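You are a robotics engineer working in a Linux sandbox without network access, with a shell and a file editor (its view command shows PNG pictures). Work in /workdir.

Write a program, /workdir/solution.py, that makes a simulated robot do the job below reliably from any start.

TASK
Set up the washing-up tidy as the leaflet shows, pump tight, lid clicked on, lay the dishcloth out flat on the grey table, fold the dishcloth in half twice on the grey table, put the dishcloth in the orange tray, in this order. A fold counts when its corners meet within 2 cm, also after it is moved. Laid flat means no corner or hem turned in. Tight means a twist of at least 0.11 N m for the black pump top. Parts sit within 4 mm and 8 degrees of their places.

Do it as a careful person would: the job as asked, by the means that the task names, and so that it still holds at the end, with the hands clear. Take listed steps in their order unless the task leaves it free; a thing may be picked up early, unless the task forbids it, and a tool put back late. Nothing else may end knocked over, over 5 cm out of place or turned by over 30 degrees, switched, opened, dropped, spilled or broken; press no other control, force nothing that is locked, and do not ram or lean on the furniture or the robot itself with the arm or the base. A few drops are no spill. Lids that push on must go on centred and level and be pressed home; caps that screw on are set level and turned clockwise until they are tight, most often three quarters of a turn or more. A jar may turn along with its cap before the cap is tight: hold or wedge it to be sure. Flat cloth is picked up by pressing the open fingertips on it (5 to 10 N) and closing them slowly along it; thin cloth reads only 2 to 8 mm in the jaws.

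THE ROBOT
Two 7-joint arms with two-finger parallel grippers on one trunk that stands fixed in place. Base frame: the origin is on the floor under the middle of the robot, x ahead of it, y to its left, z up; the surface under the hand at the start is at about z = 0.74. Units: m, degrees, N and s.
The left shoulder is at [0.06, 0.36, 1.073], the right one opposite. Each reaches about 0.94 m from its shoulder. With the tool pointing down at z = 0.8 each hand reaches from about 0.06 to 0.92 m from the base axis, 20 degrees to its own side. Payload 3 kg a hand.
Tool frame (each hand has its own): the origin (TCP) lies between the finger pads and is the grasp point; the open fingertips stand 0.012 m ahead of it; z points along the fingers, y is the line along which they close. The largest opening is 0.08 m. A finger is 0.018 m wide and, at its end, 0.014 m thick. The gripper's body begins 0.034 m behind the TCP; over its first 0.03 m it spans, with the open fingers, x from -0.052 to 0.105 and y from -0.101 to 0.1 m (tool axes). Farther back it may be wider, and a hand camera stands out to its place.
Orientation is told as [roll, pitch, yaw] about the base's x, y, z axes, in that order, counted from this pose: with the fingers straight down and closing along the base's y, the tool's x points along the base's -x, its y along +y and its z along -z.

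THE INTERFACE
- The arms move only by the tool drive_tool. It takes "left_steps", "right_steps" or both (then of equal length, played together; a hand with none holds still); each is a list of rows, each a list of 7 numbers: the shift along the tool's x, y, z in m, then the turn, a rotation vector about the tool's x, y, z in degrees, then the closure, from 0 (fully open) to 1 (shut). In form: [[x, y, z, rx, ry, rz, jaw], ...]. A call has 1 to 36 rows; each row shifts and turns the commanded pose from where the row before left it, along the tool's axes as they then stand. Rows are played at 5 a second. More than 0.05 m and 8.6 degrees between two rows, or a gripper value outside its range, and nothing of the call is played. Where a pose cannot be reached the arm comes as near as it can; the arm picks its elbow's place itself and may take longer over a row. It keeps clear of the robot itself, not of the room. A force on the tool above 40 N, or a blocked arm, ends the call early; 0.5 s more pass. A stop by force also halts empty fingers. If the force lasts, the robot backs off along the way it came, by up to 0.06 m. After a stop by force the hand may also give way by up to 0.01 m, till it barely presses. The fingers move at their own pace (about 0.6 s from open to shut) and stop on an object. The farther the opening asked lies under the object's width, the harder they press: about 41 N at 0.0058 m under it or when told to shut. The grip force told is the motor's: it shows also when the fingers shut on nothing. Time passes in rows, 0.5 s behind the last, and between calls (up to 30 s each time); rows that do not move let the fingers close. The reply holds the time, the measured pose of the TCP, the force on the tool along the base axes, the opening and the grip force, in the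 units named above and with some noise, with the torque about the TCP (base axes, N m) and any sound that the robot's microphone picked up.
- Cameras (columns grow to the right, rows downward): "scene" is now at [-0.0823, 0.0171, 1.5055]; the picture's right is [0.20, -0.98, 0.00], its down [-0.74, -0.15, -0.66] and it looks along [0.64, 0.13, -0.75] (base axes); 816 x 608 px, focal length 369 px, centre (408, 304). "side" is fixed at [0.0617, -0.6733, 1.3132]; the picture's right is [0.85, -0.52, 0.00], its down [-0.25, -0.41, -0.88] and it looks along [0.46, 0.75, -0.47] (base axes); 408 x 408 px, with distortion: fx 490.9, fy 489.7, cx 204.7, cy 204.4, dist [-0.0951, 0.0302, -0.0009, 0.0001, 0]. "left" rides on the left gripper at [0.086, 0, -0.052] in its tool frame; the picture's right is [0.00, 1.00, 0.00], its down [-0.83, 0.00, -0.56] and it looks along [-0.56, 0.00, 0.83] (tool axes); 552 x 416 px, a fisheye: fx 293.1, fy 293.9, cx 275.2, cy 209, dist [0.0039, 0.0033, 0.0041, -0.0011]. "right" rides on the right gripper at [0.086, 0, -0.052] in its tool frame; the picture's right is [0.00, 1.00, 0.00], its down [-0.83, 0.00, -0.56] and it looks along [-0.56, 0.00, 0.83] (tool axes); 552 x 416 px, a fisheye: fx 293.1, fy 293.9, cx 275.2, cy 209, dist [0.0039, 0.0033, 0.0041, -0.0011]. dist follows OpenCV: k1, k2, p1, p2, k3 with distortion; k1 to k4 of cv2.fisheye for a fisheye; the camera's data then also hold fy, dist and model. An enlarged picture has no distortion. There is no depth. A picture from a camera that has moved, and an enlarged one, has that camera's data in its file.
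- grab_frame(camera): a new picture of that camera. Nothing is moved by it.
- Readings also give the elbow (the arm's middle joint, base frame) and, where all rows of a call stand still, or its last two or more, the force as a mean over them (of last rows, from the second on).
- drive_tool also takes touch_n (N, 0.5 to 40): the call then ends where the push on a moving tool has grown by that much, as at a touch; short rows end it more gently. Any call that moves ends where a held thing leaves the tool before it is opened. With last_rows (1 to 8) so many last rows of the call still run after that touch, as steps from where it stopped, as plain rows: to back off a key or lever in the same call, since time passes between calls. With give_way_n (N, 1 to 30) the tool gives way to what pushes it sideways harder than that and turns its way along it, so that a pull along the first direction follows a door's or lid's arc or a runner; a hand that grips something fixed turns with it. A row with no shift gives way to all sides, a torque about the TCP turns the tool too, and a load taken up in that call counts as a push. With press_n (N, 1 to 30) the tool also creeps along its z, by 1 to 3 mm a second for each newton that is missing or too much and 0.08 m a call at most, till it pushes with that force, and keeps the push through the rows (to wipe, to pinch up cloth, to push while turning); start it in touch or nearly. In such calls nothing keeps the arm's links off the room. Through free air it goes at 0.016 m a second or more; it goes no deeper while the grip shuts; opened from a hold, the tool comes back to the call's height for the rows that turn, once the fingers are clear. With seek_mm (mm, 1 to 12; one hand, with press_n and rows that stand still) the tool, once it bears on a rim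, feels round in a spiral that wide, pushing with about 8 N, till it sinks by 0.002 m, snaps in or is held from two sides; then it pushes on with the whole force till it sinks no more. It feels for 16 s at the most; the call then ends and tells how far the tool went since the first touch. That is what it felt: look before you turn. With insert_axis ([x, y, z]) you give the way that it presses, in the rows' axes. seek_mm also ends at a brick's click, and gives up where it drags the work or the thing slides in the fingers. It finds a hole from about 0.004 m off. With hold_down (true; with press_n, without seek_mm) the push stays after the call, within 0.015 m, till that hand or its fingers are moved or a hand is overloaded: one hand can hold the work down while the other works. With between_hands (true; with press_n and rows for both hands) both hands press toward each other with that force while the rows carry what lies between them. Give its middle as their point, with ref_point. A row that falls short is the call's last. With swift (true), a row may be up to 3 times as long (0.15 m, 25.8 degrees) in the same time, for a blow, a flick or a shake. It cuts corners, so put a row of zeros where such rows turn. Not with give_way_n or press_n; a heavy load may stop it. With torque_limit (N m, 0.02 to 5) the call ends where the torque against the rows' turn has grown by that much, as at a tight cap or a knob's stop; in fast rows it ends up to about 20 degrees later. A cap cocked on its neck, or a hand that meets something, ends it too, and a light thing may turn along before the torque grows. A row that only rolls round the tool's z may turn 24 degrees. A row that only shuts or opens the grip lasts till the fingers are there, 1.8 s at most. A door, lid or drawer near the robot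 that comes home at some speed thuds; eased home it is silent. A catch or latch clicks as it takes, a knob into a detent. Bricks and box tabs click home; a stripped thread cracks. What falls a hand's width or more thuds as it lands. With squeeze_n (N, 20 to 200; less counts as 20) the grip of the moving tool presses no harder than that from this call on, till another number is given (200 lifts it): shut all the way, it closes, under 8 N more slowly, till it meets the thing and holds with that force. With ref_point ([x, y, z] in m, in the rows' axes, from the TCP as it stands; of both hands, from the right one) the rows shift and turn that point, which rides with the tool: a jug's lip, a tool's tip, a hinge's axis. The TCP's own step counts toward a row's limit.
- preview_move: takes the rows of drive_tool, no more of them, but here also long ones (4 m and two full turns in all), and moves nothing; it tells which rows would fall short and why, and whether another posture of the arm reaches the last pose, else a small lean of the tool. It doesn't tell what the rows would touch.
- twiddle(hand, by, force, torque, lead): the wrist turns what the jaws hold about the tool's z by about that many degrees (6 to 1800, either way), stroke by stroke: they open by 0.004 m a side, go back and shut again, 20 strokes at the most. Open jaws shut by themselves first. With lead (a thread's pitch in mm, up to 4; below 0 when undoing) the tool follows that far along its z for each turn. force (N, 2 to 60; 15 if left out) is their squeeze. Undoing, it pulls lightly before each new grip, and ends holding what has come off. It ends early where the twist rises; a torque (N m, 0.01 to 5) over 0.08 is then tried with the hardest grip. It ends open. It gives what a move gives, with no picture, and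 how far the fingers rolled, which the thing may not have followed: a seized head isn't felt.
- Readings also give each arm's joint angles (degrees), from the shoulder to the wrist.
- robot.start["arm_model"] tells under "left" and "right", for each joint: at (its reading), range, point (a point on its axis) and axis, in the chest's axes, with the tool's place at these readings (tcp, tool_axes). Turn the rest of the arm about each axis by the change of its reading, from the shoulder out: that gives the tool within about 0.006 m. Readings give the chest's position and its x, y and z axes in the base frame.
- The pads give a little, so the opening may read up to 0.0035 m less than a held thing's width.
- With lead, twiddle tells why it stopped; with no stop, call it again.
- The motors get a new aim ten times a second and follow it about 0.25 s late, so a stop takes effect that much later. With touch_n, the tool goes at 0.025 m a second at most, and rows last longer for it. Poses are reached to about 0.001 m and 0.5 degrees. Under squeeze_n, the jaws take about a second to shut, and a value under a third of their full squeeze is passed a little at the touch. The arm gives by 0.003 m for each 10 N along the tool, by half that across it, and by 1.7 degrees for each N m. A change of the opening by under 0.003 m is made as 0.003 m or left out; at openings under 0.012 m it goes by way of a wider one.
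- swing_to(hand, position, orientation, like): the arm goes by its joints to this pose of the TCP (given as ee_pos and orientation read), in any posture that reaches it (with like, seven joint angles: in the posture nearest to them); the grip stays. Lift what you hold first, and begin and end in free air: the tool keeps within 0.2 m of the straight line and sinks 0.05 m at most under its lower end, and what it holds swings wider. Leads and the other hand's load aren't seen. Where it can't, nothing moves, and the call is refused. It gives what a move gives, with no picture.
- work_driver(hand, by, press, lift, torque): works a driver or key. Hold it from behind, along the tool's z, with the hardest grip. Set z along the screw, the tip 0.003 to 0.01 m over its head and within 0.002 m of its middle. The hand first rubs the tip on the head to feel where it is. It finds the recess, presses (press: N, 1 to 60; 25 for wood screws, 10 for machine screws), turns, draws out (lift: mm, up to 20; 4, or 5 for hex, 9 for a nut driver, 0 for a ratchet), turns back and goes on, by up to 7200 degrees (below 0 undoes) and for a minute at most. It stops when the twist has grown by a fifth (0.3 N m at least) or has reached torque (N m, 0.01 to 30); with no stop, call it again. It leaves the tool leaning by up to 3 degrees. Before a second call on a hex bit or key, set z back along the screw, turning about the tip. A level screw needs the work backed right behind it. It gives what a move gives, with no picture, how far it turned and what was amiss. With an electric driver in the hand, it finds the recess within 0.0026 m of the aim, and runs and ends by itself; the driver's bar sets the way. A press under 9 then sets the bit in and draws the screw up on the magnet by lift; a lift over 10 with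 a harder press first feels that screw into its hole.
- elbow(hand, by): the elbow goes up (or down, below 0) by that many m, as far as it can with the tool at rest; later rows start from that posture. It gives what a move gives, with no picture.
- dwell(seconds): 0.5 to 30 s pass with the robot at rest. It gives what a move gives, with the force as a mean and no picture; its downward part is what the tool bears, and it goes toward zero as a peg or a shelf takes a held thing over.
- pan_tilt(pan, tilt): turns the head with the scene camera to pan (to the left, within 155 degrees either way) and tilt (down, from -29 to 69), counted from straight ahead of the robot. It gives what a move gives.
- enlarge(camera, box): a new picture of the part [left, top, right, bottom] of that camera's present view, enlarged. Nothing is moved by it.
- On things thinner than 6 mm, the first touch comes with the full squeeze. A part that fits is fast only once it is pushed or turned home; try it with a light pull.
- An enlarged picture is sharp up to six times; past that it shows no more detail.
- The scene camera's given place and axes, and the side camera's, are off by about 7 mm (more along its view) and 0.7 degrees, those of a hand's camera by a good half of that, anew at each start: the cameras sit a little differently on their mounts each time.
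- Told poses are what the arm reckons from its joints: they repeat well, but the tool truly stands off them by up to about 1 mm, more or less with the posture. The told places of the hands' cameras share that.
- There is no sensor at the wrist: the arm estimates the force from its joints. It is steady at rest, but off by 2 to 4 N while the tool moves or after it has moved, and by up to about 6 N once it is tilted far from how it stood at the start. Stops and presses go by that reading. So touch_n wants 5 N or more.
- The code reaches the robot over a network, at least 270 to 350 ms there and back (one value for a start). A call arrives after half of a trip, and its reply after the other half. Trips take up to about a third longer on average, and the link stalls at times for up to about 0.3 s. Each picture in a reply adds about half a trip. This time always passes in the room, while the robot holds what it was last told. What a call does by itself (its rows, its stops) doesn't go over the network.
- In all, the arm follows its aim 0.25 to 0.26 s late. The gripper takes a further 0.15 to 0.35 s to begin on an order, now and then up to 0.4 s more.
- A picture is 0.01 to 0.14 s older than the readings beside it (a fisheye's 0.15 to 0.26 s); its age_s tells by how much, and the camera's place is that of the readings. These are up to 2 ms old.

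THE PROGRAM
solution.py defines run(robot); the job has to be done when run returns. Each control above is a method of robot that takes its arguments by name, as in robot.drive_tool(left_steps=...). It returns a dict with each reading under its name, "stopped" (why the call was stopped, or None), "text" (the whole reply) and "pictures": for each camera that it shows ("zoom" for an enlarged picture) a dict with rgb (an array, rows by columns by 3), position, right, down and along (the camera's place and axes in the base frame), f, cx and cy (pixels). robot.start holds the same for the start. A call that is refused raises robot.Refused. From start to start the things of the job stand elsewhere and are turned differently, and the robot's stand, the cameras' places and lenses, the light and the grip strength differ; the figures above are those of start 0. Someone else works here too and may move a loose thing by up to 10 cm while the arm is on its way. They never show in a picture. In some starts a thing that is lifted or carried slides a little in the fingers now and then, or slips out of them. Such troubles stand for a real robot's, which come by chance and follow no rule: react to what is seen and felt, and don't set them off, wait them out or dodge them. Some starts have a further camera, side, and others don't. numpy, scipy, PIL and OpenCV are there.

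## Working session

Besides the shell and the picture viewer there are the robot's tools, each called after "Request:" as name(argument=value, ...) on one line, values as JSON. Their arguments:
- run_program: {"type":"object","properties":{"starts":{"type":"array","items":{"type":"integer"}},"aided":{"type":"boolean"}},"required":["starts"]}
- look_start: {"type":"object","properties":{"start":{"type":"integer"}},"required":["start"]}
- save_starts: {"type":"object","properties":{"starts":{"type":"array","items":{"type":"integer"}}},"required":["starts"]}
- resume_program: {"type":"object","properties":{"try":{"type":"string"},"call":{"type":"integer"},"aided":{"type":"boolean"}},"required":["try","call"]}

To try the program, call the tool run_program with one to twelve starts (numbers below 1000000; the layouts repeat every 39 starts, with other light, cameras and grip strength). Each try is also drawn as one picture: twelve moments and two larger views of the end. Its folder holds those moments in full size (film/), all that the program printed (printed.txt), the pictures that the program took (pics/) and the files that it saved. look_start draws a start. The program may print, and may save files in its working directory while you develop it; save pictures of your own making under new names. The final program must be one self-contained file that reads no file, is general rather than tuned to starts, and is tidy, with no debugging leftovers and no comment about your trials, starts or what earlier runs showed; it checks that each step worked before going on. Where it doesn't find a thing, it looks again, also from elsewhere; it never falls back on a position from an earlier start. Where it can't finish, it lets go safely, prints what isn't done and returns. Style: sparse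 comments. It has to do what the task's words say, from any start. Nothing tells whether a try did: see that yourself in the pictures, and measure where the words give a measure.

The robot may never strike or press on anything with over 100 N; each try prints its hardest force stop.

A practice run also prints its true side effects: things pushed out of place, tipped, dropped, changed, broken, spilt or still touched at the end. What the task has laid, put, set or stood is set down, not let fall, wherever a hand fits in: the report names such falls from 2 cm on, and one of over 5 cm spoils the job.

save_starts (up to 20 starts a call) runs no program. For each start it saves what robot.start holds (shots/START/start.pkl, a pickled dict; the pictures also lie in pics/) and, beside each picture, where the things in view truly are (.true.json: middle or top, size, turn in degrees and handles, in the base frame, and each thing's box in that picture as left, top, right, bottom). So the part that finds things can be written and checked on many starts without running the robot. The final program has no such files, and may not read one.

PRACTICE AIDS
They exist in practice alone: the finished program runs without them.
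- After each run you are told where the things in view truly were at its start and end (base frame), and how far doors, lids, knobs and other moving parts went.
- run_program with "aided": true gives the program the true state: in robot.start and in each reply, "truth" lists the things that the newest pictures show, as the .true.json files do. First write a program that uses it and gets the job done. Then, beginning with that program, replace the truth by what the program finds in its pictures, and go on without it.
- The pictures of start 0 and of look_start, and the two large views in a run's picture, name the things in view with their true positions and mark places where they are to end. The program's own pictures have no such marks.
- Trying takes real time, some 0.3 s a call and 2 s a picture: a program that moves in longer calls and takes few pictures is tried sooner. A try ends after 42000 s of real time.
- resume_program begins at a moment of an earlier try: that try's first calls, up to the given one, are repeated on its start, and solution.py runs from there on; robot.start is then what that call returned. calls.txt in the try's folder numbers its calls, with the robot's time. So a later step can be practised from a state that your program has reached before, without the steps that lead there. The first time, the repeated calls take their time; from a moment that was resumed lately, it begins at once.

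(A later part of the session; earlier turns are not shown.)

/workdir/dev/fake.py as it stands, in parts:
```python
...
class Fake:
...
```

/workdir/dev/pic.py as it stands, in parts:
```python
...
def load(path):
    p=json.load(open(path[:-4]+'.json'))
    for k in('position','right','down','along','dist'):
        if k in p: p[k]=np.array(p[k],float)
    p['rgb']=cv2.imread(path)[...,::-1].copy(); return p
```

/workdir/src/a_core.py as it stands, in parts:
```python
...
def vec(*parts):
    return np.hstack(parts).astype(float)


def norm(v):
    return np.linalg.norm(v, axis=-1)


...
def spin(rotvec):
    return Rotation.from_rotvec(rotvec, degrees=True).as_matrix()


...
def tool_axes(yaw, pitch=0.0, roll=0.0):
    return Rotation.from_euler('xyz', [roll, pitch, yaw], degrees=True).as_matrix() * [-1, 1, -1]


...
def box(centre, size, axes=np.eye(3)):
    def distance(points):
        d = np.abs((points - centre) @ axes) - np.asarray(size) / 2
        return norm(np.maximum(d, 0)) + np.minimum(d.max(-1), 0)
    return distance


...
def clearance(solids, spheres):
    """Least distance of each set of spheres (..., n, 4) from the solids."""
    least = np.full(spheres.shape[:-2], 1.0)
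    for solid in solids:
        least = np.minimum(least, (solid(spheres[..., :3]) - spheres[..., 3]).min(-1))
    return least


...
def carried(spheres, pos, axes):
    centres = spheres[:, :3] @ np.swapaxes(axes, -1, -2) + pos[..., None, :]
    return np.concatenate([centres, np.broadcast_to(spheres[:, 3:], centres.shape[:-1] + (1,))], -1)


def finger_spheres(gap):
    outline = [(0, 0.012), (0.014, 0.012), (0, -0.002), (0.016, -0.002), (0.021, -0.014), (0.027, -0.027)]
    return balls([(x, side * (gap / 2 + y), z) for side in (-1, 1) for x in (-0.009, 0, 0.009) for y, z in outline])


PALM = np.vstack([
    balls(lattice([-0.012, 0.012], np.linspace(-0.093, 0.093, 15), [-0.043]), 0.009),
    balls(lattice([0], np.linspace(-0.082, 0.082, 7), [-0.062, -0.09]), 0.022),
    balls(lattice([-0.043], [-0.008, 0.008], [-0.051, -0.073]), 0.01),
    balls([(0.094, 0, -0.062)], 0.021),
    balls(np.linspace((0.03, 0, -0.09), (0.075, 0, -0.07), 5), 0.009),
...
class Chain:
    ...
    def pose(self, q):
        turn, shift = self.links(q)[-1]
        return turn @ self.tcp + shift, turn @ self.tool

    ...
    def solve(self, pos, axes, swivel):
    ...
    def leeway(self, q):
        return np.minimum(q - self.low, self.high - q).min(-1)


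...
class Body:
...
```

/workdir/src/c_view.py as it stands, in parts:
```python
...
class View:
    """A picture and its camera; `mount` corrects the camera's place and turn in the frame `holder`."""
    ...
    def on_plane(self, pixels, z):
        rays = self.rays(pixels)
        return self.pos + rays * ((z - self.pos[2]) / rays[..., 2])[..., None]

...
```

```bash
cd /workdir; cat dev/aided.py dev/devhead.py dev/build.py dev/asm0.py dev/fake.py dev/t1.py dev/lg.sh dev/data.py; diff dev/cl3.py dev/cl4.py | head -30
```

```text
NAMES = {'tidy base': 'base', 'brown soap bottle': 'bottle', 'black pump top': 'pump', 'pump block': 'block', 'brush dish': 'dish',
         'round pot brush': 'brush', 'steel tin': 'tin', 'wooden tin lid': 'lid', 'orange tray': 'tray', 'tidy leaflet': 'leaflet'}


def project(p, X):
    d = np.asarray(X, float) - p['position']; x = d @ p['right']; y = d @ p['down']; z = d @ p['along']
    if p.get('model') == 'fisheye':
        r = np.hypot(x, y) + 1e-12; t = np.arctan2(r, z); k = p['dist']; t2 = t * t
        s = t * (1 + t2 * (k[0] + t2 * (k[1] + t2 * (k[2] + t2 * k[3])))) / r
    else: s = 1 / np.maximum(z, 1e-6)
    return np.stack([p['cx'] + p['f'] * x * s, p['cy'] + p.get('fy', p['f']) * y * s], -1)


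class TrueEyes:
    def __init__(self, body, room):
        self.body, self.room = body, room
        self.side = None
        self.take(body.robot.start, body.robot.start['pictures'].get('left') if body.robot.start.get('pictures') else None)

    def look(self, camera='left'):
        r = self.body.call('grab_frame', camera=camera)
        self.take(r, r['pictures'][camera] if camera == 'left' else None)
        return r['pictures'][camera]

    def take(self, reply, pic):
        room = self.room
        for t in reply.get('truth', []):
            _LOG['truth'][t['name']] = t
            if t['name'] == 'grey table':
                room.wall, room.front = t['top'][1] + 0.459, t['top'][0] - 0.3525
                room.things.setdefault('leaflet', upright((t['top'][0] + 0.096, t['top'][1] + 0.17, TABLE)))
            if t['name'] == 'dishcloth':
                c = np.array(t['centre']); room.cloth = balls([vec(c[:2] + d, t['top_z'] - 0.06) for d in lattice([-0.03, 0.03], [-0.03, 0.03])], 0.06)
            n = NAMES.get(t['name'])
            if n is None: continue
            c = np.array(t['centre'])
            if n == 'leaflet':
                room.things[n] = upright(at_height(c, TABLE) - 0.0965 * heading(t['yaw'] + 90), t['yaw'] + 90)
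            elif n == 'pump':
                if t['tilt'] < 20:
                    s = heading(t['yaw'] - 90)
                    room.things[n] = upright(c - 0.0085 * s - 0.045 * UP, t['yaw'] - 90)
                else:
                    el = np.radians(90 - t['tilt'])
                    a = heading(t['yaw'] - 90) * np.cos(el) + UP * np.sin(el)
                    best = []
                    for sg in (1, -1):
                        s = sg * heading(t['yaw']) * np.cos(np.radians(24)) - UP * np.sin(np.radians(24))
                        s = unit(s - a * (s @ a))
                        P = Pose(c - 0.0085 * s - 0.045 * a, np.c_[s, np.cross(a, s), a])
                        v = 0
                        if pic is not None:
                            uv = project(pic, on(P, [(0.02, 0, 0.0833), (0.028, 0, 0.0833), (0, 0, 0.085), (0, 0, 0.06), (-0.012, 0, 0.06), (0.012, 0, 0.06)])).astype(int)
                            im = pic['rgb']; v = im[np.clip(uv[:, 1], 0, im.shape[0] - 1), np.clip(uv[:, 0], 0, im.shape[1] - 1)].mean()
                            v -= im[np.clip(project(pic, on(P, [(0, 0, 0.01), (0, 0, 0.025)])).astype(int)[:, 1], 0, im.shape[0] - 1), np.clip(project(pic, on(P, [(0, 0, 0.01), (0, 0, 0.025)])).astype(int)[:, 0], 0, im.shape[1] - 1)].mean() * 0.5
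                        best.append((v, sg, P))
                    if pic is not None or n not in room.things:
                        room.things[n] = min(best, key=lambda b: b[0])[2]
            else:
                room.things[n] = upright(c - t['size'][2] / 2 * UP, t['yaw'])


def show(*names):
    for k, t in _LOG['truth'].items():
        if NAMES.get(k) in names: log('   TRUE', NAMES[k], t['centre'], 'yaw', t['yaw'], 'tilt', t['tilt'], t['foot_top_z'], {a: b for a, b in t.items() if a not in ('name', 'centre', 'size', 'yaw', 'tilt', 'foot_top_z', 'box')} or '')
import os, sys, time, pickle
_LOG = {'f': None, 't0': time.time(), 'n': 0, 'truth': {}, 'rec': []}
def log(*a):
    if _LOG['f'] is None:
        _LOG['f'] = open('log.txt', 'w', buffering=1) if 'runs' in os.getcwd() else sys.stdout
        np.set_printoptions(precision=4, suppress=True, linewidth=220)
    print(*a, file=_LOG['f'])
def start_no():
    return int(os.getcwd().split('start')[-1].split('_')[0])
def trace(body, control, arguments, reply):
    _LOG['n'] += 1
    for t in reply.get('truth', []) or []:
        _LOG['truth'][t['name']] = t
    opts = {k: (np.round(v, 3).tolist() if isinstance(v, (list, float)) else v) for k, v in arguments.items() if not k.endswith('_steps') and k not in ('like', 'position', 'orientation', 'hand', 'insert_axis')}
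    hands = [h for h in (body.left, body.right) if h.name + '_steps' in arguments or arguments.get('hand') == h.name]
    n = [len(v) for k, v in arguments.items() if k.endswith('_steps')][:1]
    known = ('stopped', 'text', 't', 'chest position', 'chest axes', 'head pan, tilt', 'pictures', 'truth', 'taken')
    extra = {k: v for k, v in reply.items() if k not in known and not k.startswith(('left', 'right', 'stopped'))}
    s = ' '.join('%s%s o%s F%s T%s g%.4f' % (h.name[0].upper(), h.pos.tolist(), reply[h.name + '_orientation'], h.force.tolist(), np.round(h.torque, 2).tolist(), h.gap) for h in hands if h.name + '_ee_pos' in reply)
    extra.update({k[-10:]: v for k, v in reply.items() if k.endswith('mean force') and any(k.startswith(h.name) for h in hands) and 'press_n' in arguments})
    log('  #%d t%.1f %s%s %s %s %s %s' % (_LOG['n'], reply.get('t', -1), control[:5], n or '', opts or '', s.replace(', ', ','), 'STOP:' + reply['stopped'].split('; the comm')[0].replace('stopped in ', '').replace('the force on the tool changed by as much as was asked', 'touch') if reply.get('stopped') else '', extra or ''))
    _LOG['rec'].append((control, arguments, {k: v for k, v in reply.items() if k != 'pictures'}))
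    if 'runs' in os.getcwd():
        with open('rec.pkl', 'ab') as f: pickle.dump(_LOG['rec'][-1], f)
def resumed(robot):
    """Fills in what a resumed start lacks; tells whether this is a resumed run."""
    if 'arm_model' in robot.start and robot.start.get('t', 0) == 0: return False
    s = pickle.load(open('/workdir/shots/0/start.pkl', 'rb'))
    log('resumed with', [k for k in robot.start if not k.startswith(('left', 'right'))])
    robot.start.setdefault('arm_model', s['arm_model'])
    return True
"""build.py [final] parts...: concatenates src parts into solution.py (or dev/mod.py with 'mod')."""
import sys,re
args=sys.argv[1:]
final='final' in args; mod='mod' in args
parts=[a for a in args if a not in('final','mod')]
out=[]
for i,p in enumerate(parts):
    s=open('/workdir/'+p).read().strip('\n')
    if final:
        s=re.sub(r'(?ms)^ *#DEV\{.*?#DEV\}\n?','',s)
        s='\n'.join(l for l in s.split('\n') if '#DEV' not in l).replace(' as e:',':')
    out.append(s)
    if i==0 and not final: out.append(open('/workdir/dev/devhead.py').read())
open('/workdir/dev/mod.py' if mod else '/workdir/solution.py','w').write('\n\n\n'.join(out)+'\n')
# Grip heights over the part's foot, and how far the foot goes into its seat.
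GRIPS = {'bottle': (0.069, 0.074), 'dish': (0.029,), 'brush': (0.052,), 'tin': (0.052, 0.062), 'lid': (0.0185,)}
WIDTH = {'bottle': 0.05, 'dish': 0.056, 'brush': 0.032, 'tin': 0.044, 'lid': 0.045, 'pump': 0.034}
SINK = {'bottle': 0.016, 'dish': 0.016, 'brush': 0.024, 'tin': 0.016, 'lid': 0.006}
YAWS = np.arange(-180, 180, 10.0)
RISE = 0.12


class Assembly:
    def __init__(self, body, room, eyes):
        self.body, self.room, self.eyes, self.hand = body, room, eyes, body.left

    def park(self, hand, pos):
        options = [(vec(pos), tool_axes(yaw), abs(yaw) / 50, None) for yaw in (0, -20, 20)]
        hand.swing(hand.stations(options, self.room.solids(), hand.gap, 0.0), self.room.solids())

    def stations_at(self, name, foot, pitch, gap, heights, rise=RISE, holder=None):
        options = [(foot + h * UP, tool_axes(yaw, pitch), 30 * (h - heights[0]), (pitch, h)) for yaw in YAWS for h in heights]
        near = solids_of(name, upright(foot))
        return self.hand.stations(options, self.room.solids(name, holder), gap, rise, near=near, margin=0.0005 if holder else 0.003)

    def plan_carry(self, name):
        best = None
        for pitch in (0, 10, -10, 20, -20, 30, -30, 40, -40):
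            if best and best[0] < abs(pitch) / 10:
                break
            for h in GRIPS[name]:
                h += 0.009 * abs(np.sin(np.radians(pitch))) * (name in ('dish', 'lid'))
                picks = self.stations_at(name, self.room.things[name].pos, pitch, min(WIDTH[name] + 0.02, OPEN), [h])
                puts = picks and self.put_stations(name, pitch, h)
                if puts:
                    cost = abs(pitch) / 10 + picks[0].cost + puts[0].cost + 30 * (h - GRIPS[name][0])
                    if not best or cost < best[0]:
                        best = cost, picks
        if not best:
            raise Trouble(f'the {name} cannot be reached')
        log('plan', name, round(best[0], 2), best[1][0].tag, 'room %.4f' % best[1][0].room, np.round(best[1][0].q))
        return best[1]

    def put_stations(self, name, pitch, h):
        holder = {'brush': 'dish', 'lid': 'tin'}.get(name, 'base')
        return self.stations_at(name, self.room.seat(name), pitch, WIDTH[name] + 0.008, [h], holder=holder)

    def pick(self, name, stations):
        hand, room = self.hand, self.room
        hand.set_gap(min(WIDTH[name] + 0.02, OPEN))
        station = hand.swing(stations, room.solids())
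        was = room.things[name]
        self.eyes.look()
        hand.move(station.pos + 0.06 * UP, touch_n=8)
        self.eyes.look()
        if norm(room.things[name].pos - was.pos) > 0.004:
            hand.move(station.above)
            return None
        if hand.move(station.pos, touch_n=8)['stopped']:
            raise Trouble('touched')
        hand.set_gap(0)
        show(name)
        hand.move(station.above, step=0.02)
        show(name)
        self.held = Pose((was.pos - station.pos) @ station.axes, station.axes.T @ was.axes)
        hand.load = spheres_of(name, self.held)
        room.things.pop(name)
        return station

    def put(self, name, station):
        hand, room = self.hand, self.room
        station = hand.swing(self.put_stations(name, *station.tag), room.solids(), level=12)
        self.eyes.look(); show(name); room.things.pop(name, None)
        pos = room.seat(name) + station.tag[1] * UP
        hand.move(pos + (SINK[name] + 0.012) * UP, station.axes)
        hand.move(pos - 0.006 * UP, touch_n=6, step=0.004)
        log('   short by %.4f' % (hand.pos[2] - pos[2]))
        if hand.pos[2] - pos[2] > 0.003:
            hand.press(10, 10, seek_mm=4)
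            log('   short by %.4f' % (hand.pos[2] - pos[2]))
        if name == 'lid':
            for f in (10, 20, 30):
                hand.press(f, 10); show(name, 'tin')
            hand.move(hand.pos + 0.01 * UP, step=0.002); show(name, 'tin')
            hand.move(pos - 0.006 * UP, touch_n=6, step=0.004)
        hand.set_gap(WIDTH[name] + 0.008)
        hand.load = np.zeros((0, 4))
        hand.move(hand.pos + RISE * UP)
        self.eyes.look(); show(name, 'base')

    def carry(self, name):
        station = None
        while not station:
            station = self.pick(name, self.plan_carry(name))
        self.put(name, station)

    def collar_grips(self, pose, pitch, yaws=YAWS):
        return [(on(pose, (0, 0, 0.062)), pose.axes @ tool_axes(yaw, pitch), 0, (pitch, yaw)) for yaw in yaws]

    def pump_puts(self, pitch, yaw):
        options = [self.collar_grips(upright(self.room.seat('pump'), y), pitch, [yaw])[0] for y in YAWS]
        return self.hand.stations(options, self.room.solids('pump', 'bottle'), 0.06, 0.09, near=solids_of('bottle', self.room.things['bottle']))

    def plan_pump(self):
        pump, best = self.room.things['pump'], None
        lying = pump.axes[2, 2] < 0.7
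        level = bearing(np.cross(UP, pump.axes[:, 2]) @ pump.axes) + 90
        for pitch in (45, 35, 55, -45, -35, -55, 25) if lying else (0, 15, -15, 30, -30):
            if best and best[0] < 5:
                break
            options = self.collar_grips(pump, pitch, (level, level + 180) if lying else [y for y in YAWS if abs(wrap(y, 180)) <= 5])
            picks = self.hand.stations(options, self.room.solids('pump'), 0.054, RISE, near=solids_of('pump', pump), margin=0.0015)
            puts = picks and self.pump_puts(*picks[0].tag)
            log('   pump pitch', pitch, picks and picks[0].cost, puts and puts[0].cost)
            if puts and (not best or picks[0].cost + puts[0].cost < best[0]):
                best = picks[0].cost + puts[0].cost, picks
        if not best:
            raise Trouble('the pump cannot be reached')
        log('plan', 'pump', round(best[0], 2), best[1][0].tag, 'room %.4f' % best[1][0].room, np.round(best[1][0].q))
        return best[1]

    def fit_pump(self):
        hand, room = self.hand, self.room
        station = None
        while not station:
            station = self.pick('pump', self.plan_pump())
        station = hand.swing(self.pump_puts(*station.tag), room.solids())
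        self.eyes.look(); show('pump', 'bottle'); room.things.pop('pump', None)
        hand.move(station.pos - 0.02 * UP, touch_n=5, step=0.004); show('pump', 'bottle')
        self.eyes.look()
        hand.press(8, 6); show('pump', 'bottle')
        if abs(station.tag[0]) > 20:
            hand.set_gap(0.06); show('pump', 'bottle')
            hand.load = np.zeros((0, 4))
            hand.move(hand.pos + 0.09 * UP)
            self.eyes.look(); show('pump', 'bottle')
            pump = room.things['pump']
            pump = upright(at_height(room.things['bottle'].pos, pump.pos[2]), bearing(pump.axes[:, 0]))
            options = self.collar_grips(pump, 0, [y for y in YAWS if abs(wrap(y, 180)) <= 5])
            station = hand.swing(hand.stations(options, room.solids('pump', 'bottle'), 0.06, 0.08), room.solids())
            self.eyes.look()
            hand.move(station.pos, touch_n=6)
            hand.set_gap(0); show('pump', 'bottle')
        mode = start_no() // 39
        top = hand.pos + 0.003 * UP
        hand.move(top - 0.003 * UP); hand.set_gap(0.07)
        start = spin(45 * UP) @ hand.aim.axes
        for stroke in range(9 if mode in (0, 4) else 7):
            top = top - 0.0005 * UP * (stroke < 5)
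            hand.move(top, start, turn=8); hand.set_gap(0)
            force = (10, 10, 10, 10, 10, 10, 16, 22, 28)[stroke] if mode in (0, 4) else 22
            hand.move(top - GIVE * force * UP)
            if mode in (0, 4):
                for k in range(1 if stroke < 4 else 4):
                    hand.move(axes=spin((-90 if stroke < 4 else -22.5) * UP) @ hand.aim.axes, turn=5)
            elif mode == 3 and stroke >= 4:
                log(self.body.call('twiddle', hand='left', by=40, torque=0.15, force=40, lead=2.5)['text'][-400:]); show('pump', 'bottle')
                hand.resync(True, False)
            else:
                hand.move(axes=spin(-90 * UP) @ hand.aim.axes, turn=5, torque_limit={1: 0.12, 2: 0.2, 3: 0.3}[mode])
            hand.move(top); hand.set_gap(0.07)
        hand.set_gap(OPEN)
        hand.move(hand.pos + 0.09 * UP)
        self.eyes.look(); show('pump', 'bottle', 'base')


def run(robot):
    body, room = Body(robot), Room()
    eyes = TrueEyes(body, room)
    job = Assembly(body, room, eyes)
    try:
        job.park(body.right, (0.38, -0.4, 1.1))
        job.park(body.left, (0.42, 0.3, 1.1))
        eyes.look('scene'); eyes.look()
        if start_no() % 39 in (4, 14):
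            job.carry('tin'); job.carry('lid')
        else:
            job.carry('bottle'); job.fit_pump()
    except Trouble as e:
        log('TROUBLE', e); print('TROUBLE', e)
"""Kinematic stand-in for the robot: only for catching coding errors and timing plans."""
import sys; sys.path.insert(0,'/workdir/dev')
import numpy as np, mod
from mod import *
from truth import truth, start
class Fake:
    class Refused(Exception): pass
    def __init__(s,n):
        s.start=dict(start(n)); s.T=truth(n); s.start['truth']=list(s.T.values()); s.b=Body(s); s.t=0; s.first=True
        s.q={h.name:h.q for h in (s.b.left,s.b.right)}; s.gap={'left':0.08,'right':0.08}
    def reply(s):
        r={'t':s.t,'stopped':None,'text':'','pictures':s.start['pictures']}
        for h in (s.b.left,s.b.right):
            p,a=h.chain.pose(s.q[h.name]); n=h.name
            r.update({n+'_ee_pos':p.round(4).tolist(),n+'_orientation':Rotation.from_matrix(a*[-1,1,-1]).as_euler('xyz',degrees=True).round(1).tolist(),n+'_ft_force':[0,0,0],n+'_ft_torque':[0,0,0],n+'_joint angles':s.q[n].round(1).tolist(),n+'_finger_gap':s.gap[n],n+'_grasp_force':0})
        return r
    def swing_to(s,hand,position,orientation,like): s.q[hand]=np.array(like); s.t+=2; return s.reply()
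    def drive_tool(s,left_steps=None,right_steps=None,**kw):
        for h,rows in ((s.b.left,left_steps),(s.b.right,right_steps)):
            if not rows: continue
            p,a=h.chain.pose(s.q[h.name])
            for r in rows:
                assert norm(np.array(r[:3]))<0.0501 and (norm(np.array(r[3:6]))<8.6 or abs(r[5])<24.01),r
                p=p+a@r[:3]; a=a@spin(r[3:6]); s.q[h.name]=h.chain.approach(s.q[h.name],p,a,3); s.gap[h.name]=0.08*(1-r[6])
        s.t+=0.8+0.2*len(left_steps or right_steps); return s.reply()
    def __getattr__(s,n): return lambda **kw: s.reply()
import sys; sys.path.insert(0,'/workdir/dev')
from fake import *
import time,pic,data,glob
flatpic=pic.load(glob.glob('/workdir/runs/015_start14/pics/073*zoom.png')[0]); flatC=None
for n in map(int,sys.argv[1:]):
    print('=====',n)
    mod.start_no=lambda:n
    if n not in mod.STARTS: mod.STARTS.append(n)
    f=Fake(n); f.start['pictures']['zoom']=f.start['pictures']['scene']
    orig=f.drive_tool; st={'n':0}
    def dt(**kw):
        if kw.get('touch_n')==5 and len(kw['left_steps'])>14: kw={k:v[:5] for k,v in kw.items() if 'steps' in k}; stop='touch'
        else: stop=None
        if kw.get('swift'): return f.reply()
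        r=orig(**kw); r['stopped']=stop
        for h in('left','right'):
            if r[h+'_finger_gap']<0.001: r[h+'_finger_gap']=0.004
            if r[h+'_ee_pos'][2]<0.756: r[h+'_ft_force']=[0,0,12 if r[h+'_finger_gap']>0.01 else 8]
        return r
    f.drive_tool=dt
    t=f.T['grey table']['top']; x=max(t[0]-0.3525+0.025,0.34); y=t[1]-0.16
    def rect(c,a,b,d): return np.array([vec(c,TABLE+.001)+i*a/2*heading(d)+j*b/2*heading(d+90) for i,j in((-1,1),(-1,-1),(1,-1),(1,1))])
    flat=rect((x+.165,y),.33,.275,0)
    def state():
        c=f.T['dishcloth']
        if st['n']<3: return np.array(c['own_corners']),0.3
        C=flat.copy()
        if st['n']==3: C[3]+=(-.02,-.02,0); return C,0.9
        if st['n']==4: C[1,2]+=.01; return C,0.98
        return C,0.99
    def ct(say=None):
        if say and say.startswith('pass'): st['n']+=1
        return state()
    class Paint:
        def sample(s,G):
            C=flat; P=np.stack([(G-C[0])@unit(C[1]-C[0]),(G-C[0])@unit(C[3]-C[0])],-1); g=plaid(P)[...,None]
            return ((1-g)*np.array([130,130,130])+g*np.array([55,100,70])).astype(np.float32)
    O=mod.Outline
    class Out(O):
        def __init__(s,v,c): O.__init__(s,v if st['n']<3 else Paint(),c)
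    mod.Outline=Out
    mod.cloth_truth=ct; mod.fake_quad=lambda q,s: rect((x+.085,y),.164,.276,0)
    t0=time.time(); mod.run(f); print('cpu %.1f'%(time.time()-t0),'sim %.0f'%f.t); mod.Outline=O
#!/bin/bash
cat "$@" | sed -e "s/'T', \[[^]]*\], //g" -e 's/{.*}//' -e "s/[(),']//g" | cut -c1-${W:-200}
"""Pictures of earlier tries with their truth and the hand's pose."""
import glob,pickle,sys,numpy as np
sys.path.insert(0,'/workdir/dev')
import pic
def recs(d):
    f=open(d+'/rec.pkl','rb');R=[]
    while 1:
        try:R.append(pickle.load(f))
        except EOFError: return R
def shots(d):
    """(path, control, arguments, truth by name, last readings)"""
    P=[p for p in sorted(glob.glob(d+'/pics/*.png')) if '/000_' not in p]; out=[]; last={}; T={}
    for c,a,r in recs(d):
        last.update({k:v for k,v in r.items() if k.startswith(('left','right'))})
        if c in('enlarge','grab_frame'):
            T={**T,**{t['name']:t for t in r.get('truth',[])}}
            out.append((P[len(out)],c,a,T,dict(last)))
    return out
199c199,200
<             ways = {h: h.path(at_height(p, heights[h]), count=1 if attempt else 4) for h, p in places.items()}
---
>             count = max(len(h.path(at_height(p, heights[h]), count=1 if attempt else 4)) for h, p in places.items())
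>             ways = {h: h.path(at_height(p, heights[h]), count=count) for h, p in places.items()}
404,526d404
< def run(robot):
<     body, room = Body(robot), Room()
<     eyes = TrueEyes(body, room)
<     k = STARTS.index(start_no())
<     try:
<         job = Laundry(body, room)
<         job.park(body.left); job.park(body.right); eyes.look('scene')
<         gather_views(job, room)
<         home = room.things['tray']
<         job.slide_tray(upright((min(room.front + 0.45, 0.825) + 0.12, job.middle - 0.33, TABLE), 90))
<         centre = room.cloth[:, :3].mean(0); room.cloth = np.zeros((0, 4))
<         passes, tugs, swept = 0, 0, 0
<         for attempt in range(11):
<             outline = job.survey('pass%d' % attempt, centre if passes == 0 else None)
<             C, op = cloth_truth()
<             sheet = Sheet(outline) if op > 0.7 else None
<             if sheet and sheet.misfit > 0.26: sheet = None
<             off = norm((C - job.offset - sheet.place(CORNERS))[:, :2]) if sheet else np.ones(4)
<             z = C[:, 2] - TABLE - 0.001
<             log('RESULT pass', passes, op, norm(C - np.roll(C, 1, 0)).round(3), 'z', (z * 1000).round(), *(['off', (off * 1000).round(), 'misfit %.3f' % sheet.misfit, (sheet.missing() * 1e6).round()] if sheet else []))
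<             raised = [i for i in range(4) if z[i] > 0.0045 and off[i] < 0.045]
<             if op >= 0.94 and raised and swept < 2 and (swept == 0 or off[raised].max() > 0.012):
<                 for i in raised:
<                     log('CHOSEN sweep', i, (k + swept) % 2)
```

```bash
cd /workdir; ls runs | tr '\n' ' '; ls runs/023_start0 runs/023_start0/film; grep -n "def " dev/cl0.py dev/cl1.py | cut -c1-150
```

```text
002_start3 003_start3 004_start0 005_start0 005_start1 005_start2 006_start0 006_start117 006_start156 006_start195 006_start234 006_start273 006_start312 006_start351 006_start39 006_start390 006_start429 006_start78 007_start11 007_start128 007_start50 007_start89 008_start15 008_start3 009_start0 009_start3 009_start45 009_start47 010_start1 010_start14 010_start15 010_start4 010_start44 010_start54 010_start93 010_start94 011_start132 011_start15 011_start166 011_start54 011_start93 012_start93 013_start0 013_start10 013_start11 013_start12 013_start14 013_start15 013_start16 013_start17 013_start19 013_start4 013_start7 013_start9 014_start0 014_start10 014_start11 014_start12 014_start14 014_start15 014_start16 014_start17 014_start19 014_start4 014_start7 014_start9 015_start0 015_start10 015_start11 015_start12 015_start13 015_start14 015_start15 015_start16 015_start19 015_start4 015_start7 015_start9 016_start0 016_start1 016_start10 016_start11 016_start14 016_start15 016_start16 016_start2 016_start3 016_start7 016_start8 016_start9 017_start0 018_start0 019_start0 020_start0 021_start0 022_start0 023_start0 runs/023_start0:
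calls.txt
film
film.png
log.txt
pics
printed.txt
rec.pkl
solution.py
top01.png
top02.png
top03.png
top04.png
top05.png
top06.png
top07.png
top08.png
top09.png

runs/023_start0/film:
00_206s.png
01_207s.png
02_207s.png
03_239s.png
04_249s.png
05_256s.png
06_259s.png
07_270s.png
08_273s.png
09_291s.png
10_298s.png
11_305s.png
dev/cl0.py:6:def disc(radius):
dev/cl0.py:13:    def __init__(self, view, centre, half=0.3):
dev/cl0.py:31:    def tips(self):
dev/cl0.py:42:def cloth_truth(say=None):
dev/cl0.py:49:    def __init__(self, body, room):
dev/cl0.py:56:    def solids(self):
dev/cl0.py:59:    def park(self, hand):
dev/cl0.py:65:    def look(self, hand, tag=''):
dev/cl0.py:69:    def survey(self, tag, centre=None):
dev/cl0.py:85:    def tray_grips(self, pose):
dev/cl0.py:89:    def slide_tray(self, goal):
dev/cl0.py:105:    def pinch_options(self, pinch):
dev/cl0.py:114:    def plan_pinches(self, pinches, courses):
dev/cl0.py:141:    def pinch(self, pinches, stations, force=7):
dev/cl0.py:157:    def follow(self, courses, **options):
dev/cl0.py:160:    def duet(self, ways, step=0.03, turn=7.0, check=True, **options):
dev/cl0.py:183:    def release(self, hands, opening=0.06):
dev/cl0.py:189:    def drag_one(self, hand):
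dev/cl0.py:195:    def laying(self, span, away):
dev/cl0.py:203:    def spread(self, tips, away):
dev/cl0.py:242:    def fold(self, starts, ends, geometry, drop, arch, single=None):
dev/cl0.py:275:def fake_rect(rect, C, A, B): return rect
dev/cl0.py:278:def run(robot):
dev/cl0.py:313:        def halves(P, axis):
dev/cl1.py:8:def disc(radius):
dev/cl1.py:15:    def __init__(self, view, centre, half=0.3):
dev/cl1.py:33:    def tips(self):
dev/cl1.py:43:    def quad(self):
dev/cl1.py:57:def cloth_truth(say=None):
dev/cl1.py:63:def spins(v):
dev/cl1.py:67:def cloth_axes(hand, style, pos, inward, share=1, tilt=0):
dev/cl1.py:78:    def __init__(self, body, room):
dev/cl1.py:87:    def solids(self):
dev/cl1.py:90:    def park(self, hand):
dev/cl1.py:96:    def look(self, hand, tag=''):
dev/cl1.py:100:    def scene(self, tag):
dev/cl1.py:103:    def survey(self, tag, centre=None, distance=0.45):
dev/cl1.py:118:    def tray_grips(self, pose):
dev/cl1.py:122:    def slide_tray(self, goal):
dev/cl1.py:136:    def plan(self, pinches, courses):
dev/cl1.py:167:    def pinch(self, pinches, holds, force=7):
dev/cl1.py:190:    def follow(self, courses, **options):
dev/cl1.py:194:    def duet(self, ways, step=0.03, turn=7.0, check=True, **options):
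dev/cl1.py:217:    def let_go(self, shifts, opening, **options):
dev/cl1.py:223:    def rise(self, hands):
dev/cl1.py:228:    def laying(self, depth, away):
dev/cl1.py:236:    def plan_spread(self, tips, centre, inset, opening, edge):
dev/cl1.py:259:    def spread(self, plan, jog):
dev/cl1.py:286:    def plan_drape(self, points, inward, opening, length, place, direction, roll, low, height=0.0, twists=None):
dev/cl1.py:306:    def drape(self, plan, force):
dev/cl1.py:322:def fake_quad(q, stage): return q
dev/cl1.py:325:def spread_of(C): return norm(C[:, None] - C).max()
dev/cl1.py:328:def run(robot):
```

```bash
cd /workdir; sed -n 242,351p dev/cl0.py | cut -c1-220; grep -h "RESULT" runs/013_*/log.txt | cut -c1-160 | head -40
```

```text
    def fold(self, starts, ends, geometry, drop, arch, single=None):
        phi, opening, cu, cv = geometry
        plans = []
        for hands in (self.hands, self.hands[::-1]):
            pinches, ways = {}, {}
            for hand, a, b, other in zip(hands, starts, ends, starts[::-1]):
                u, v = unit(at_height(b - a, 0)), unit(at_height(other - a, 0))
                if single is not None:
                    if pinches: continue
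                    cv = single
                pinches[hand] = Pinch(a + cu * u + cv * v, np.cos(np.radians(phi)) * u + np.sin(np.radians(phi)) * v, opening)
                goal = b - (cu + opening / 2 * np.cos(np.radians(phi))) * u + (cv + 0.002) * v
                a, b = at_height(pinches[hand].pos, TABLE + 0.014), at_height(goal, TABLE + 0.014 + drop)
                ways[hand] = [(a + s * (b - a) + arch * norm(b - a) / 2 * (1 - abs(2 * s - 1) ** 1.5) * UP, 0) for s in np.linspace(0, 1, 13)[1:]]
            plans.append((*self.plan_pinches(pinches, ways), pinches, ways))
        cost, stations, pinches, ways = min(plans, key=lambda p: p[0])
        log('   FOLD cost %.1f' % cost)
        if cost > 20 and not single: return self.fold(starts, ends, geometry, drop, arch, 0.05)
        hands = list(pinches)
        held = self.pinch(pinches, stations)
        log('   HELD', [h.gap for h in hands])
        if len(held) < len(hands):
            self.release(hands); return False
        self.follow({h: w[:10] for h, w in ways.items()}, step=0.02)
        for h in hands: self.look(h)
        cloth_truth('mid')
        self.follow({h: w[10:] for h, w in ways.items()}, step=0.02)
        self.body.call('enlarge', camera='scene', box=[340, 230, 580, 410])
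        cloth_truth('end')
        self.release(hands)
        return True


def fake_rect(rect, C, A, B): return rect


def run(robot):
    body, room = Body(robot), Room()
    eyes = TrueEyes(body, room)
    k = STARTS.index(start_no())
    try:
        job = Laundry(body, room)
        job.park(body.left); job.park(body.right); eyes.look('scene')
        home = room.things['tray']
        job.slide_tray(upright((min(room.front + 0.45, 0.825) + 0.12, room.wall - 0.459 - 0.325, TABLE), 90))
        centre = room.cloth[:, :3].mean(0)
        for attempt in range(5):
            outline = job.survey('pass%d' % attempt, centre if attempt == 0 else None)
            C, op = cloth_truth()
            sides = norm(C - np.roll(C, 1, 0))
            if op > 0.93 and sides.min() > 0.26 and attempt > 1 or op > 0.97: break
            tips = outline.tips()
            which = [int(norm((C - t.pos)[:, :2]).argmin()) if norm((C - t.pos)[:, :2]).min() < 0.022 else None for t in tips]
            best = None
            for i, a in enumerate(tips):
                for j, b in enumerate(tips[:i]):
                    d = norm(a.pos - b.pos)
                    score = (which[i] is not None) + (which[j] is not None) + 2 * d - a.fill - b.fill
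                    if None not in (which[i], which[j]):
                        score += {0: -3, 1: 2, 2: 0, 3: 2}[abs(which[i] - which[j])] + 0.5 * ({which[i], which[j]} in ({0, 3}, {1, 2}))
                        score -= 30 * (C[which[i], 2] + C[which[j], 2] - 2 * TABLE)
                    if d > 0.16 and (not best or score > best[0]): best = score, i, j
            log('   tips', which, best)
            job.spread([tips[best[1]], tips[best[2]]], away=k % 2 == 0)
        else:
            job.survey('last')
        C, op = cloth_truth()
        if op < 0.85: return
        geometry = [(0, 0.03, 0.02, 0.02), (0, 0.026, 0.01, 0.018), (45, 0.034, 0.016, 0.016)][k // 2 % 3]
        drop, arch = (0.012, 0.6) if k < 6 else (0.022, 0.8)
        axis = 1 if k in (1, 2, 3, 6, 9, 11) else 0
        def halves(P, axis):
            order = np.argsort(-P[:, axis])
            return [sorted(order[i:i + 2], key=lambda j: -P[j, 1 - axis]) for i in (0, 2)]
        A, B = halves(C, axis)
        if not job.fold(C[A], C[B], geometry, drop, arch):
            job.survey('missed'); C, op = cloth_truth()
            job.fold(C[A], C[B], (0, 0.044, 0.022, 0.022), drop, arch)
        outline = job.survey('fold1'); C, op = cloth_truth()
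        log('RESULT fold1', axis, geometry, drop, arch, norm(C[A] - C[B]))
        rect = cv2.boxPoints(cv2.minAreaRect((outline.edge[:, :2] * 1000).astype(np.float32))) / 1000
        rect = np.c_[rect, np.full(4, TABLE)]
        rect = fake_rect(rect, C, A, B)
        A, B = (h[::-1] for h in halves(rect, 1 - axis))
        geometry = [(0, 0.03, 0.02, 0.018), (0, 0.03, 0.01, 0.018)][k % 2]
        single = 0.05 if k % 4 >= 2 else None
        if not job.fold(rect[A], rect[B], geometry, drop + 0.004, arch, single):
            job.survey('missed')
            job.fold(rect[A], rect[B], (0, 0.044, 0.022, 0.02), drop + 0.004, arch, single)
        outline = job.survey('fold2'); C, op = cloth_truth()
        log('RESULT fold2', geometry, single, norm(C[:, None] - C).max(1))
        corner = C.mean(0); inward = unit(at_height(outline.centre - corner, 0))
        side = heading(bearing(inward) + 45)
        grip = [Pinch(corner + 0.022 * inward, inward, 0.05), Pinch(corner + 0.04 * inward, inward, 0.07), Pinch(outline.centre, side, 0.078), Pinch(corner + 0.035 * inward, heading(bearing(inward) + 90), 0.07)][k // 3]
        job.park(body.right)
        hand = body.left
        job.pinch({hand: grip}, job.plan_pinches({hand: grip}, {hand: [(grip.pos + 0.2 * UP, 0)]})[1])
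        hand.move(hand.pos + 0.2 * UP); cloth_truth('lifted')
        body.call('enlarge', camera='scene', box=[340, 200, 580, 380])
        end = job.centre + vec(0, 0, 0.022)
        away = -inward if k // 3 != 2 else np.zeros(3)
        hand.move(end - 0.1 * away + 0.17 * UP); hand.move(end + 0.09 * away, step=0.02)
        job.release([hand])
        job.survey('moved'); C, op = cloth_truth()
        log('RESULT moved', k // 3, norm(C[:, None] - C).max(1))
    except Trouble as e:
        log('TROUBLE', e); print('TROUBLE', e)


STARTS = [11, 9, 0, 10, 12, 15, 16, 19, 14, 7, 4, 17]
RESULT fold1 1 (0, 0.026, 0.01, 0.018) 0.012 0.6 [0.055 0.23 ]
```

View /workdir/runs/023_start0/film.png

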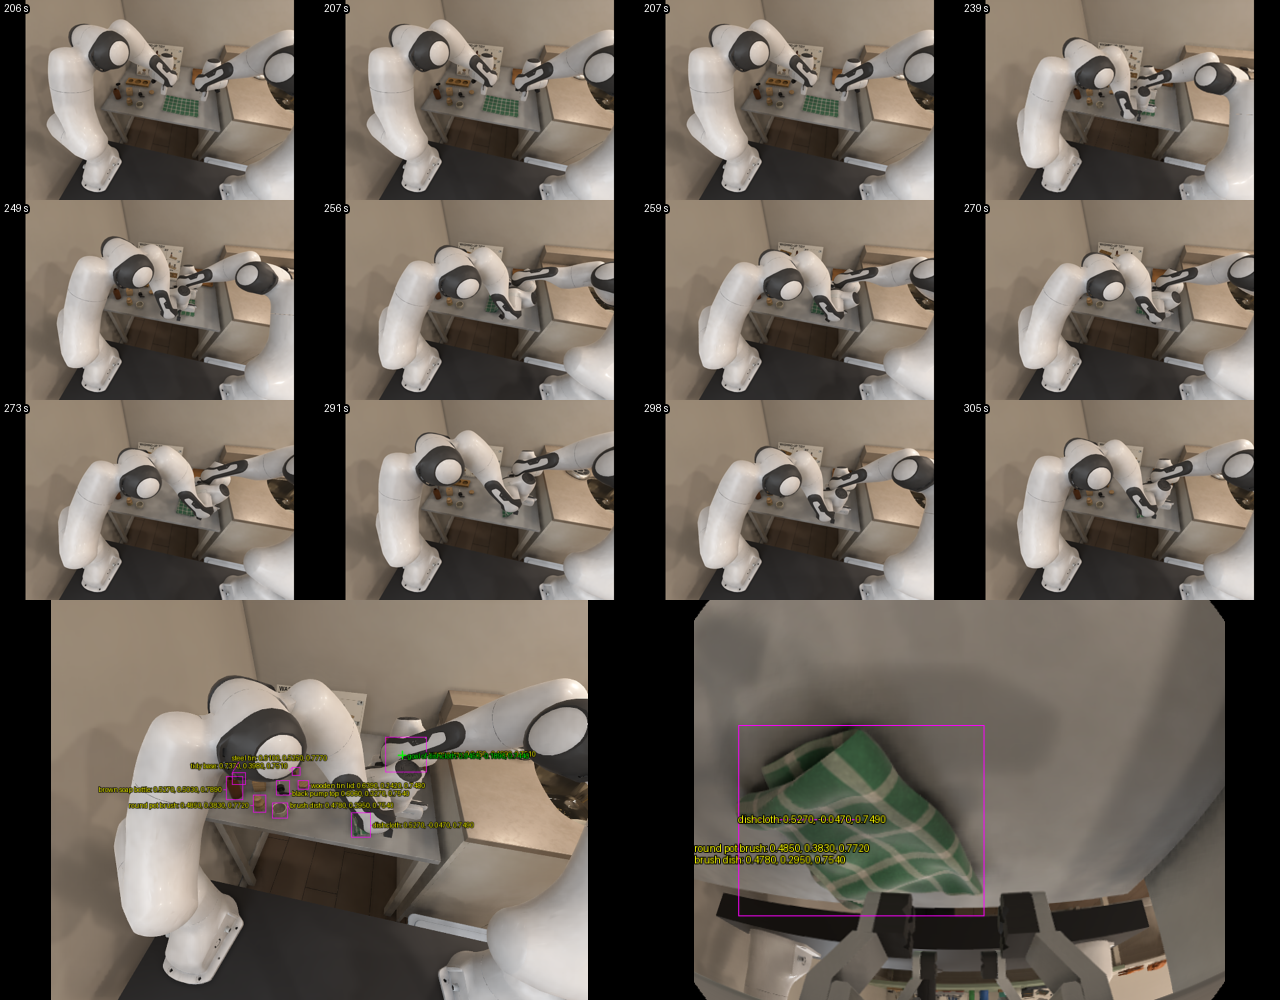

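```bash
cd /workdir; cat runs/023_start0/printed.txt | cut -c1-220; cat runs/022_start0/printed.txt | cut -c1-220; cat dev/pic.py dev/truth.py; python3 - <<'E'
import json
d=json.load(open('/workdir/shots/0/pics/000_scene.true.json'))
print([ (t['name'], t.get('top') or t.get('centre'), t.get('size')) for t in d['things']])
print([t for t in d['things'] if t['name']=='dishcloth'])
E
```

```text
fold1        open 0.50 top 15 ( 473  117   7) ( 470 -158   6) ( 465 -153   1) ( 474  122   4) | 03 6 12 9 01 275 32 275 max 280
{'left': ([0.49, -0.018, 0.74], array([90.,  0., 15., 15.])), 'right': ([0.595, -0.021, 0.74], array([-90.,   0., -15., -15.]))}
shut      top  36  x [-21. -25. -12. -20.] y [-112. -108.  108.   96.] z [4. 1. 4. 6.] max 220 gaps [0.0055, 0.0032]
hang      top 152  x [-9. -5.  1. -9.] y [-25. -11.   1.   5.] z [ 5.  1.  1. 10.] max 30 gaps [0.0051, 0.0032]
at60      top  71  x [-21. -23. -11. -18.] y [ 91.  94. 107.  97.] z [ 1.  3.  7. 10.] max 20 gaps [0.0051, 0.0032]
at38      top  50  x [-24. -25. -12. -19.] y [ 99. 102. 112. 101.] z [ 1.  3.  9. 11.] max 19 gaps [0.0051, 0.0032]
at22      top  38  x [-19. -20.  -7. -19.] y [109. 112. 120. 104.] z [1. 3. 9. 7.] max 20 gaps [0.0057, 0.0035]
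opened    top  37  x [-19. -21.  -8. -19.] y [108. 112. 120. 105.] z [1. 3. 9. 8.] max 19 gaps [0.0297, 0.0304]
free      top  29  x [-19. -21.  -7. -19.] y [128. 132. 140. 125.] z [1. 3. 8. 7.] max 19 gaps [0.0297, 0.0304]
regrip    top  28  x [-20. -22.  -8. -22.] y [114. 116. 119. 101.] z [ 1.  3. 11.  8.] max 23 gaps [0.0044, 0.006]
hang      top 121  x [-47. -50. -43. -40.] y [62. 62. 42. 27.] z [ 1.  3. 13. 26.] max 44 gaps [0.003, 0.0]
at20      top  36  x [-52. -60. -44. -48.] y [ 83. 100.  95.  81.] z [ 1.  1. 27. 17.] max 31 gaps [0.003, 0.0]
free      top  28  x [-55. -63. -51. -57.] y [77. 94. 98. 79.] z [ 1.  1. 22. 10.] max 30 gaps [0.0299, 0.0299]
ended 18:13:01
fold1        open 0.50 top 15 ( 473  117   7) ( 470 -158   6) ( 465 -153   1) ( 474  122   4) | 03 6 12 9 01 275 32 275 max 280
gathered     open 0.44 top 30 ( 456   80   8) ( 450 -124   3) ( 447 -117   1) ( 456   86   5) | 03 7 12 8 01 204 32 203 max 210
raised       open 0.45 top 36 ( 456   84   7) ( 450 -128   5) ( 447 -121   1) ( 456   90   4) | 03 7 12 9 01 212 32 211 max 218
shut         open 0.43 top 37 ( 444   69   4) ( 447 -118   5) ( 445 -116   1) ( 446   74   1) | 03 6 12 5 01 187 32 190 max 192
lifted       open 0.38 top 76 ( 436   51   7) ( 441  -95   4) ( 438  -92   1) ( 436   52   2) | 03 5 12 5 01 146 32 144 max 147
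reopened     open 0.41 top 47 ( 439   62   7) ( 444 -107   6) ( 441 -104   1) ( 439   63   3) | 03 4 12 7 01 169 32 167 max 170
shut         open 0.40 top 52 ( 434   49   7) ( 437  -95   7) ( 435  -95   1) ( 438   61   4) | 03 13 12 6 01 144 32 156 max 156
hang         open 0.11 top 231 ( 435  -23 111) ( 441  -46 108) ( 437  -35 103) ( 447  -22  95) | 03 20 12 13 01 24 32 18 max 28
ended 17:57:33
import json,cv2,numpy as np
def load(path):
    p=json.load(open(path[:-4]+'.json'))
    for k in('position','right','down','along','dist'):
        if k in p: p[k]=np.array(p[k],float)
    p['rgb']=cv2.imread(path)[...,::-1].copy(); return p
import json,glob,pickle,numpy as np
def truth(s):
    th={}
    for f in glob.glob(f'/workdir/shots/{s}/pics/*.true.json'):
        for t in json.load(open(f))['things']: th[t['name']]=t
    return th
def start(s): return pickle.load(open(f'/workdir/shots/{s}/start.pkl','rb'))
[('tidy base', [0.737, 0.398, 0.751], [0.216, 0.08, 0.022]), ('brown soap bottle', [0.527, 0.503, 0.789], [0.05, 0.05, 0.098]), ('brush dish', [0.478, 0.295, 0.754], [0.056, 0.056, 0.028]), ('steel tin', [0.61, 0.525, 0.777], [0.044, 0.044, 0.075]), ('round pot brush', [0.485, 0.383, 0.772], [0.047, 0.047, 0.064]), ('black pump top', [0.606, 0.327, 0.754], [0.034, 0.051, 0.09]), ('wooden tin lid', [0.639, 0.242, 0.748], [0.045, 0.045, 0.017]), ('dishcloth', [0.654, 0.066, 0.756], None), ('grey table', [0.748, 0.14, 0.74], [0.89, 0.705]), ('tray', [0.556, -0.181, 0.744], [0.184, 0.234]), ('pump block', [0.589, 0.422, 0.768], [0.048, 0.048, 0.056]), ('orange tray', [0.556, -0.181, 0.751], [0.19, 0.24, 0.022])]
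[{'name': 'dishcloth', 'centre': [0.654, 0.066, 0.756], 'corners': [[0.758, 0.13, 0.756], [0.691, 0.191, 0.741], [0.571, 0.058, 0.749], [0.685, -0.021, 0.741]], 'top_z': 0.805, 'own_corners': [[0.624, 0.073, 0.741], [0.607, 0.003, 0.748], [0.685, -0.021, 0.741], [0.691, 0.191, 0.741]], 'lies_open': 0.28, 'box': [405, 257, 476, 310]}]
```

View /workdir/shots/8/pics/000_scene.png

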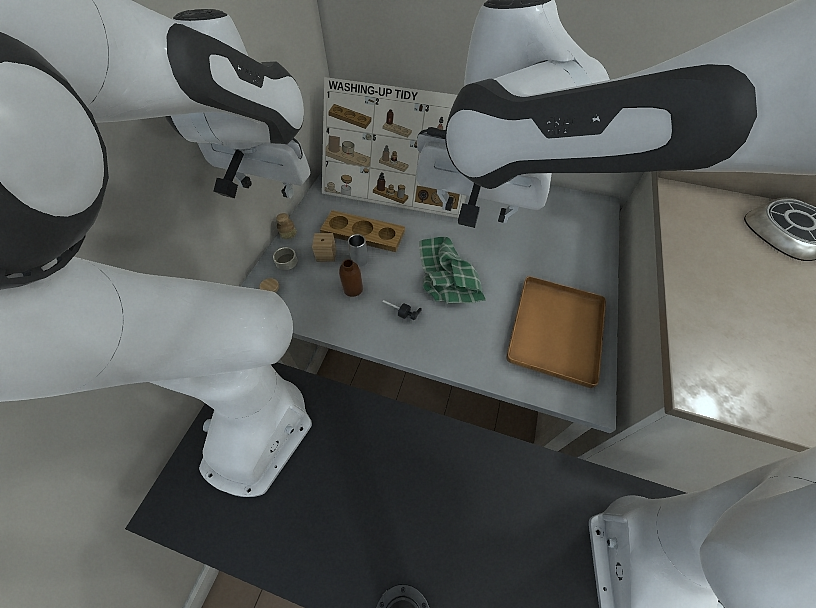

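```bash
cd /workdir; python3 dev/build.py mod src/a_core.py src/b_room.py src/c_view.py dev/aided.py src/e_sheet.py dev/cl4.py; cd dev; cat > k1.py <<'E'
from fake import *
import pic
v=View(pic.load('/workdir/shots/8/pics/000_scene.png'))
print(v.on_plane(np.array([(340,382),(560,452),(126,529),(403,596),(330,347),(540,413)],float),0.74))
f=Fake(8); b=Body(f)
for front in (0.245,0.296,0.446):
  for th in (35,45,55,65):
    for y in (-0.1,0,0.1):
      out=[]
      for h in (b.left,b.right):
        for flip in (90,-90):
          ax=spin(vec(0,-th,0))@tool_axes(flip)
          pos=vec(front-0.015,y,0.757)
          best=None
          for sw in (-0.15,-0.07,0,0.07,0.15):
            q=h.chain.solve(pos[None],ax[None],np.array([sw]))[0]
            p,a=h.chain.pose(q)
            if norm(p-pos)<1e-3 and np.abs(a-ax).max()<.01:
              l=h.chain.leeway(q)
              if best is None or l>best[0]: best=(l,q)
          out.append('%4.0f'%best[0] if best else '  --')
      S=carried(np.vstack([PALM,finger_spheres(0.04)]),pos,ax)
      print(front,th,y,out,'bench %.3f'%clearance([box(vec(-0.1,0,0.5),(0.5,1.3,0.48))],S))
E
python3 k1.py
```

```text
[[ 0.14835121  0.25019574  0.74      ]
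 [ 0.14595755 -0.20550066  0.74      ]
 [-0.20964246  0.49534578  0.74      ]
 [-0.1517753   0.01221717  0.74      ]
 [ 0.21749252  0.30421063  0.74      ]
 [ 0.20998665 -0.16019302  0.74      ]]
0.245 35 -0.1 ['  42', '  42', '  16', '  19'] bench -0.010
0.245 35 0 ['  27', '  27', '  27', '  27'] bench -0.010
0.245 35 0.1 ['  19', '  16', '  43', '  43'] bench -0.010
0.245 45 -0.1 ['  43', '  43', '  16', '  16'] bench -0.025
0.245 45 0 ['  28', '  28', '  28', '  28'] bench -0.025
0.245 45 0.1 ['  16', '  16', '  43', '  43'] bench -0.025
0.245 55 -0.1 ['  44', '  44', '  16', '  16'] bench -0.037
0.245 55 0 ['  29', '  29', '  29', '  29'] bench -0.037
0.245 55 0.1 ['  16', '  16', '  44', '  45'] bench -0.037
0.245 65 -0.1 ['  47', '  46', '  17', '  17'] bench -0.041
0.245 65 0 ['  31', '  31', '  31', '  31'] bench -0.041
0.245 65 0.1 ['  17', '  17', '  46', '  47'] bench -0.041
0.296 35 -0.1 ['  45', '  45', '  18', '  25'] bench 0.013
0.296 35 0 ['  31', '  31', '  31', '  31'] bench 0.013
0.296 35 0.1 ['  25', '  18', '  45', '  45'] bench 0.013
0.296 45 -0.1 ['  45', '  45', '  17', '  21'] bench 0.003
0.296 45 0 ['  31', '  31', '  31', '  31'] bench 0.003
0.296 45 0.1 ['  21', '  17', '  45', '  45'] bench 0.003
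0.296 55 -0.1 ['  46', '  46', '  19', '  19'] bench -0.012
0.296 55 0 ['  30', '  30', '  30', '  30'] bench -0.012
0.296 55 0.1 ['  19', '  19', '  46', '  46'] bench -0.012
0.296 65 -0.1 ['  47', '  47', '  19', '  19'] bench -0.022
0.296 65 0 ['  32', '  32', '  32', '  32'] bench -0.022
0.296 65 0.1 ['  19', '  19', '  47', '  47'] bench -0.022
0.446 35 -0.1 ['  57', '  57', '  35', '  35'] bench 0.140
0.446 35 0 ['  46', '  46', '  46', '  46'] bench 0.140
0.446 35 0.1 ['  35', '  35', '  57', '  57'] bench 0.140
0.446 45 -0.1 ['  57', '  57', '  32', '  32'] bench 0.121
0.446 45 0 ['  45', '  45', '  45', '  45'] bench 0.121
0.446 45 0.1 ['  32', '  32', '  57', '  57'] bench 0.121
0.446 55 -0.1 ['  56', '  56', '  29', '  30'] bench 0.109
0.446 55 0 ['  41', '  41', '  42', '  42'] bench 0.109
0.446 55 0.1 ['  30', '  29', '  56', '  56'] bench 0.109
0.446 65 -0.1 ['  56', '  50', '  28', '  28'] bench 0.096
0.446 65 0 ['  41', '  40', '  40', '  41'] bench 0.096
0.446 65 0.1 ['  28', '  28', '  50', '  56'] bench 0.096
```

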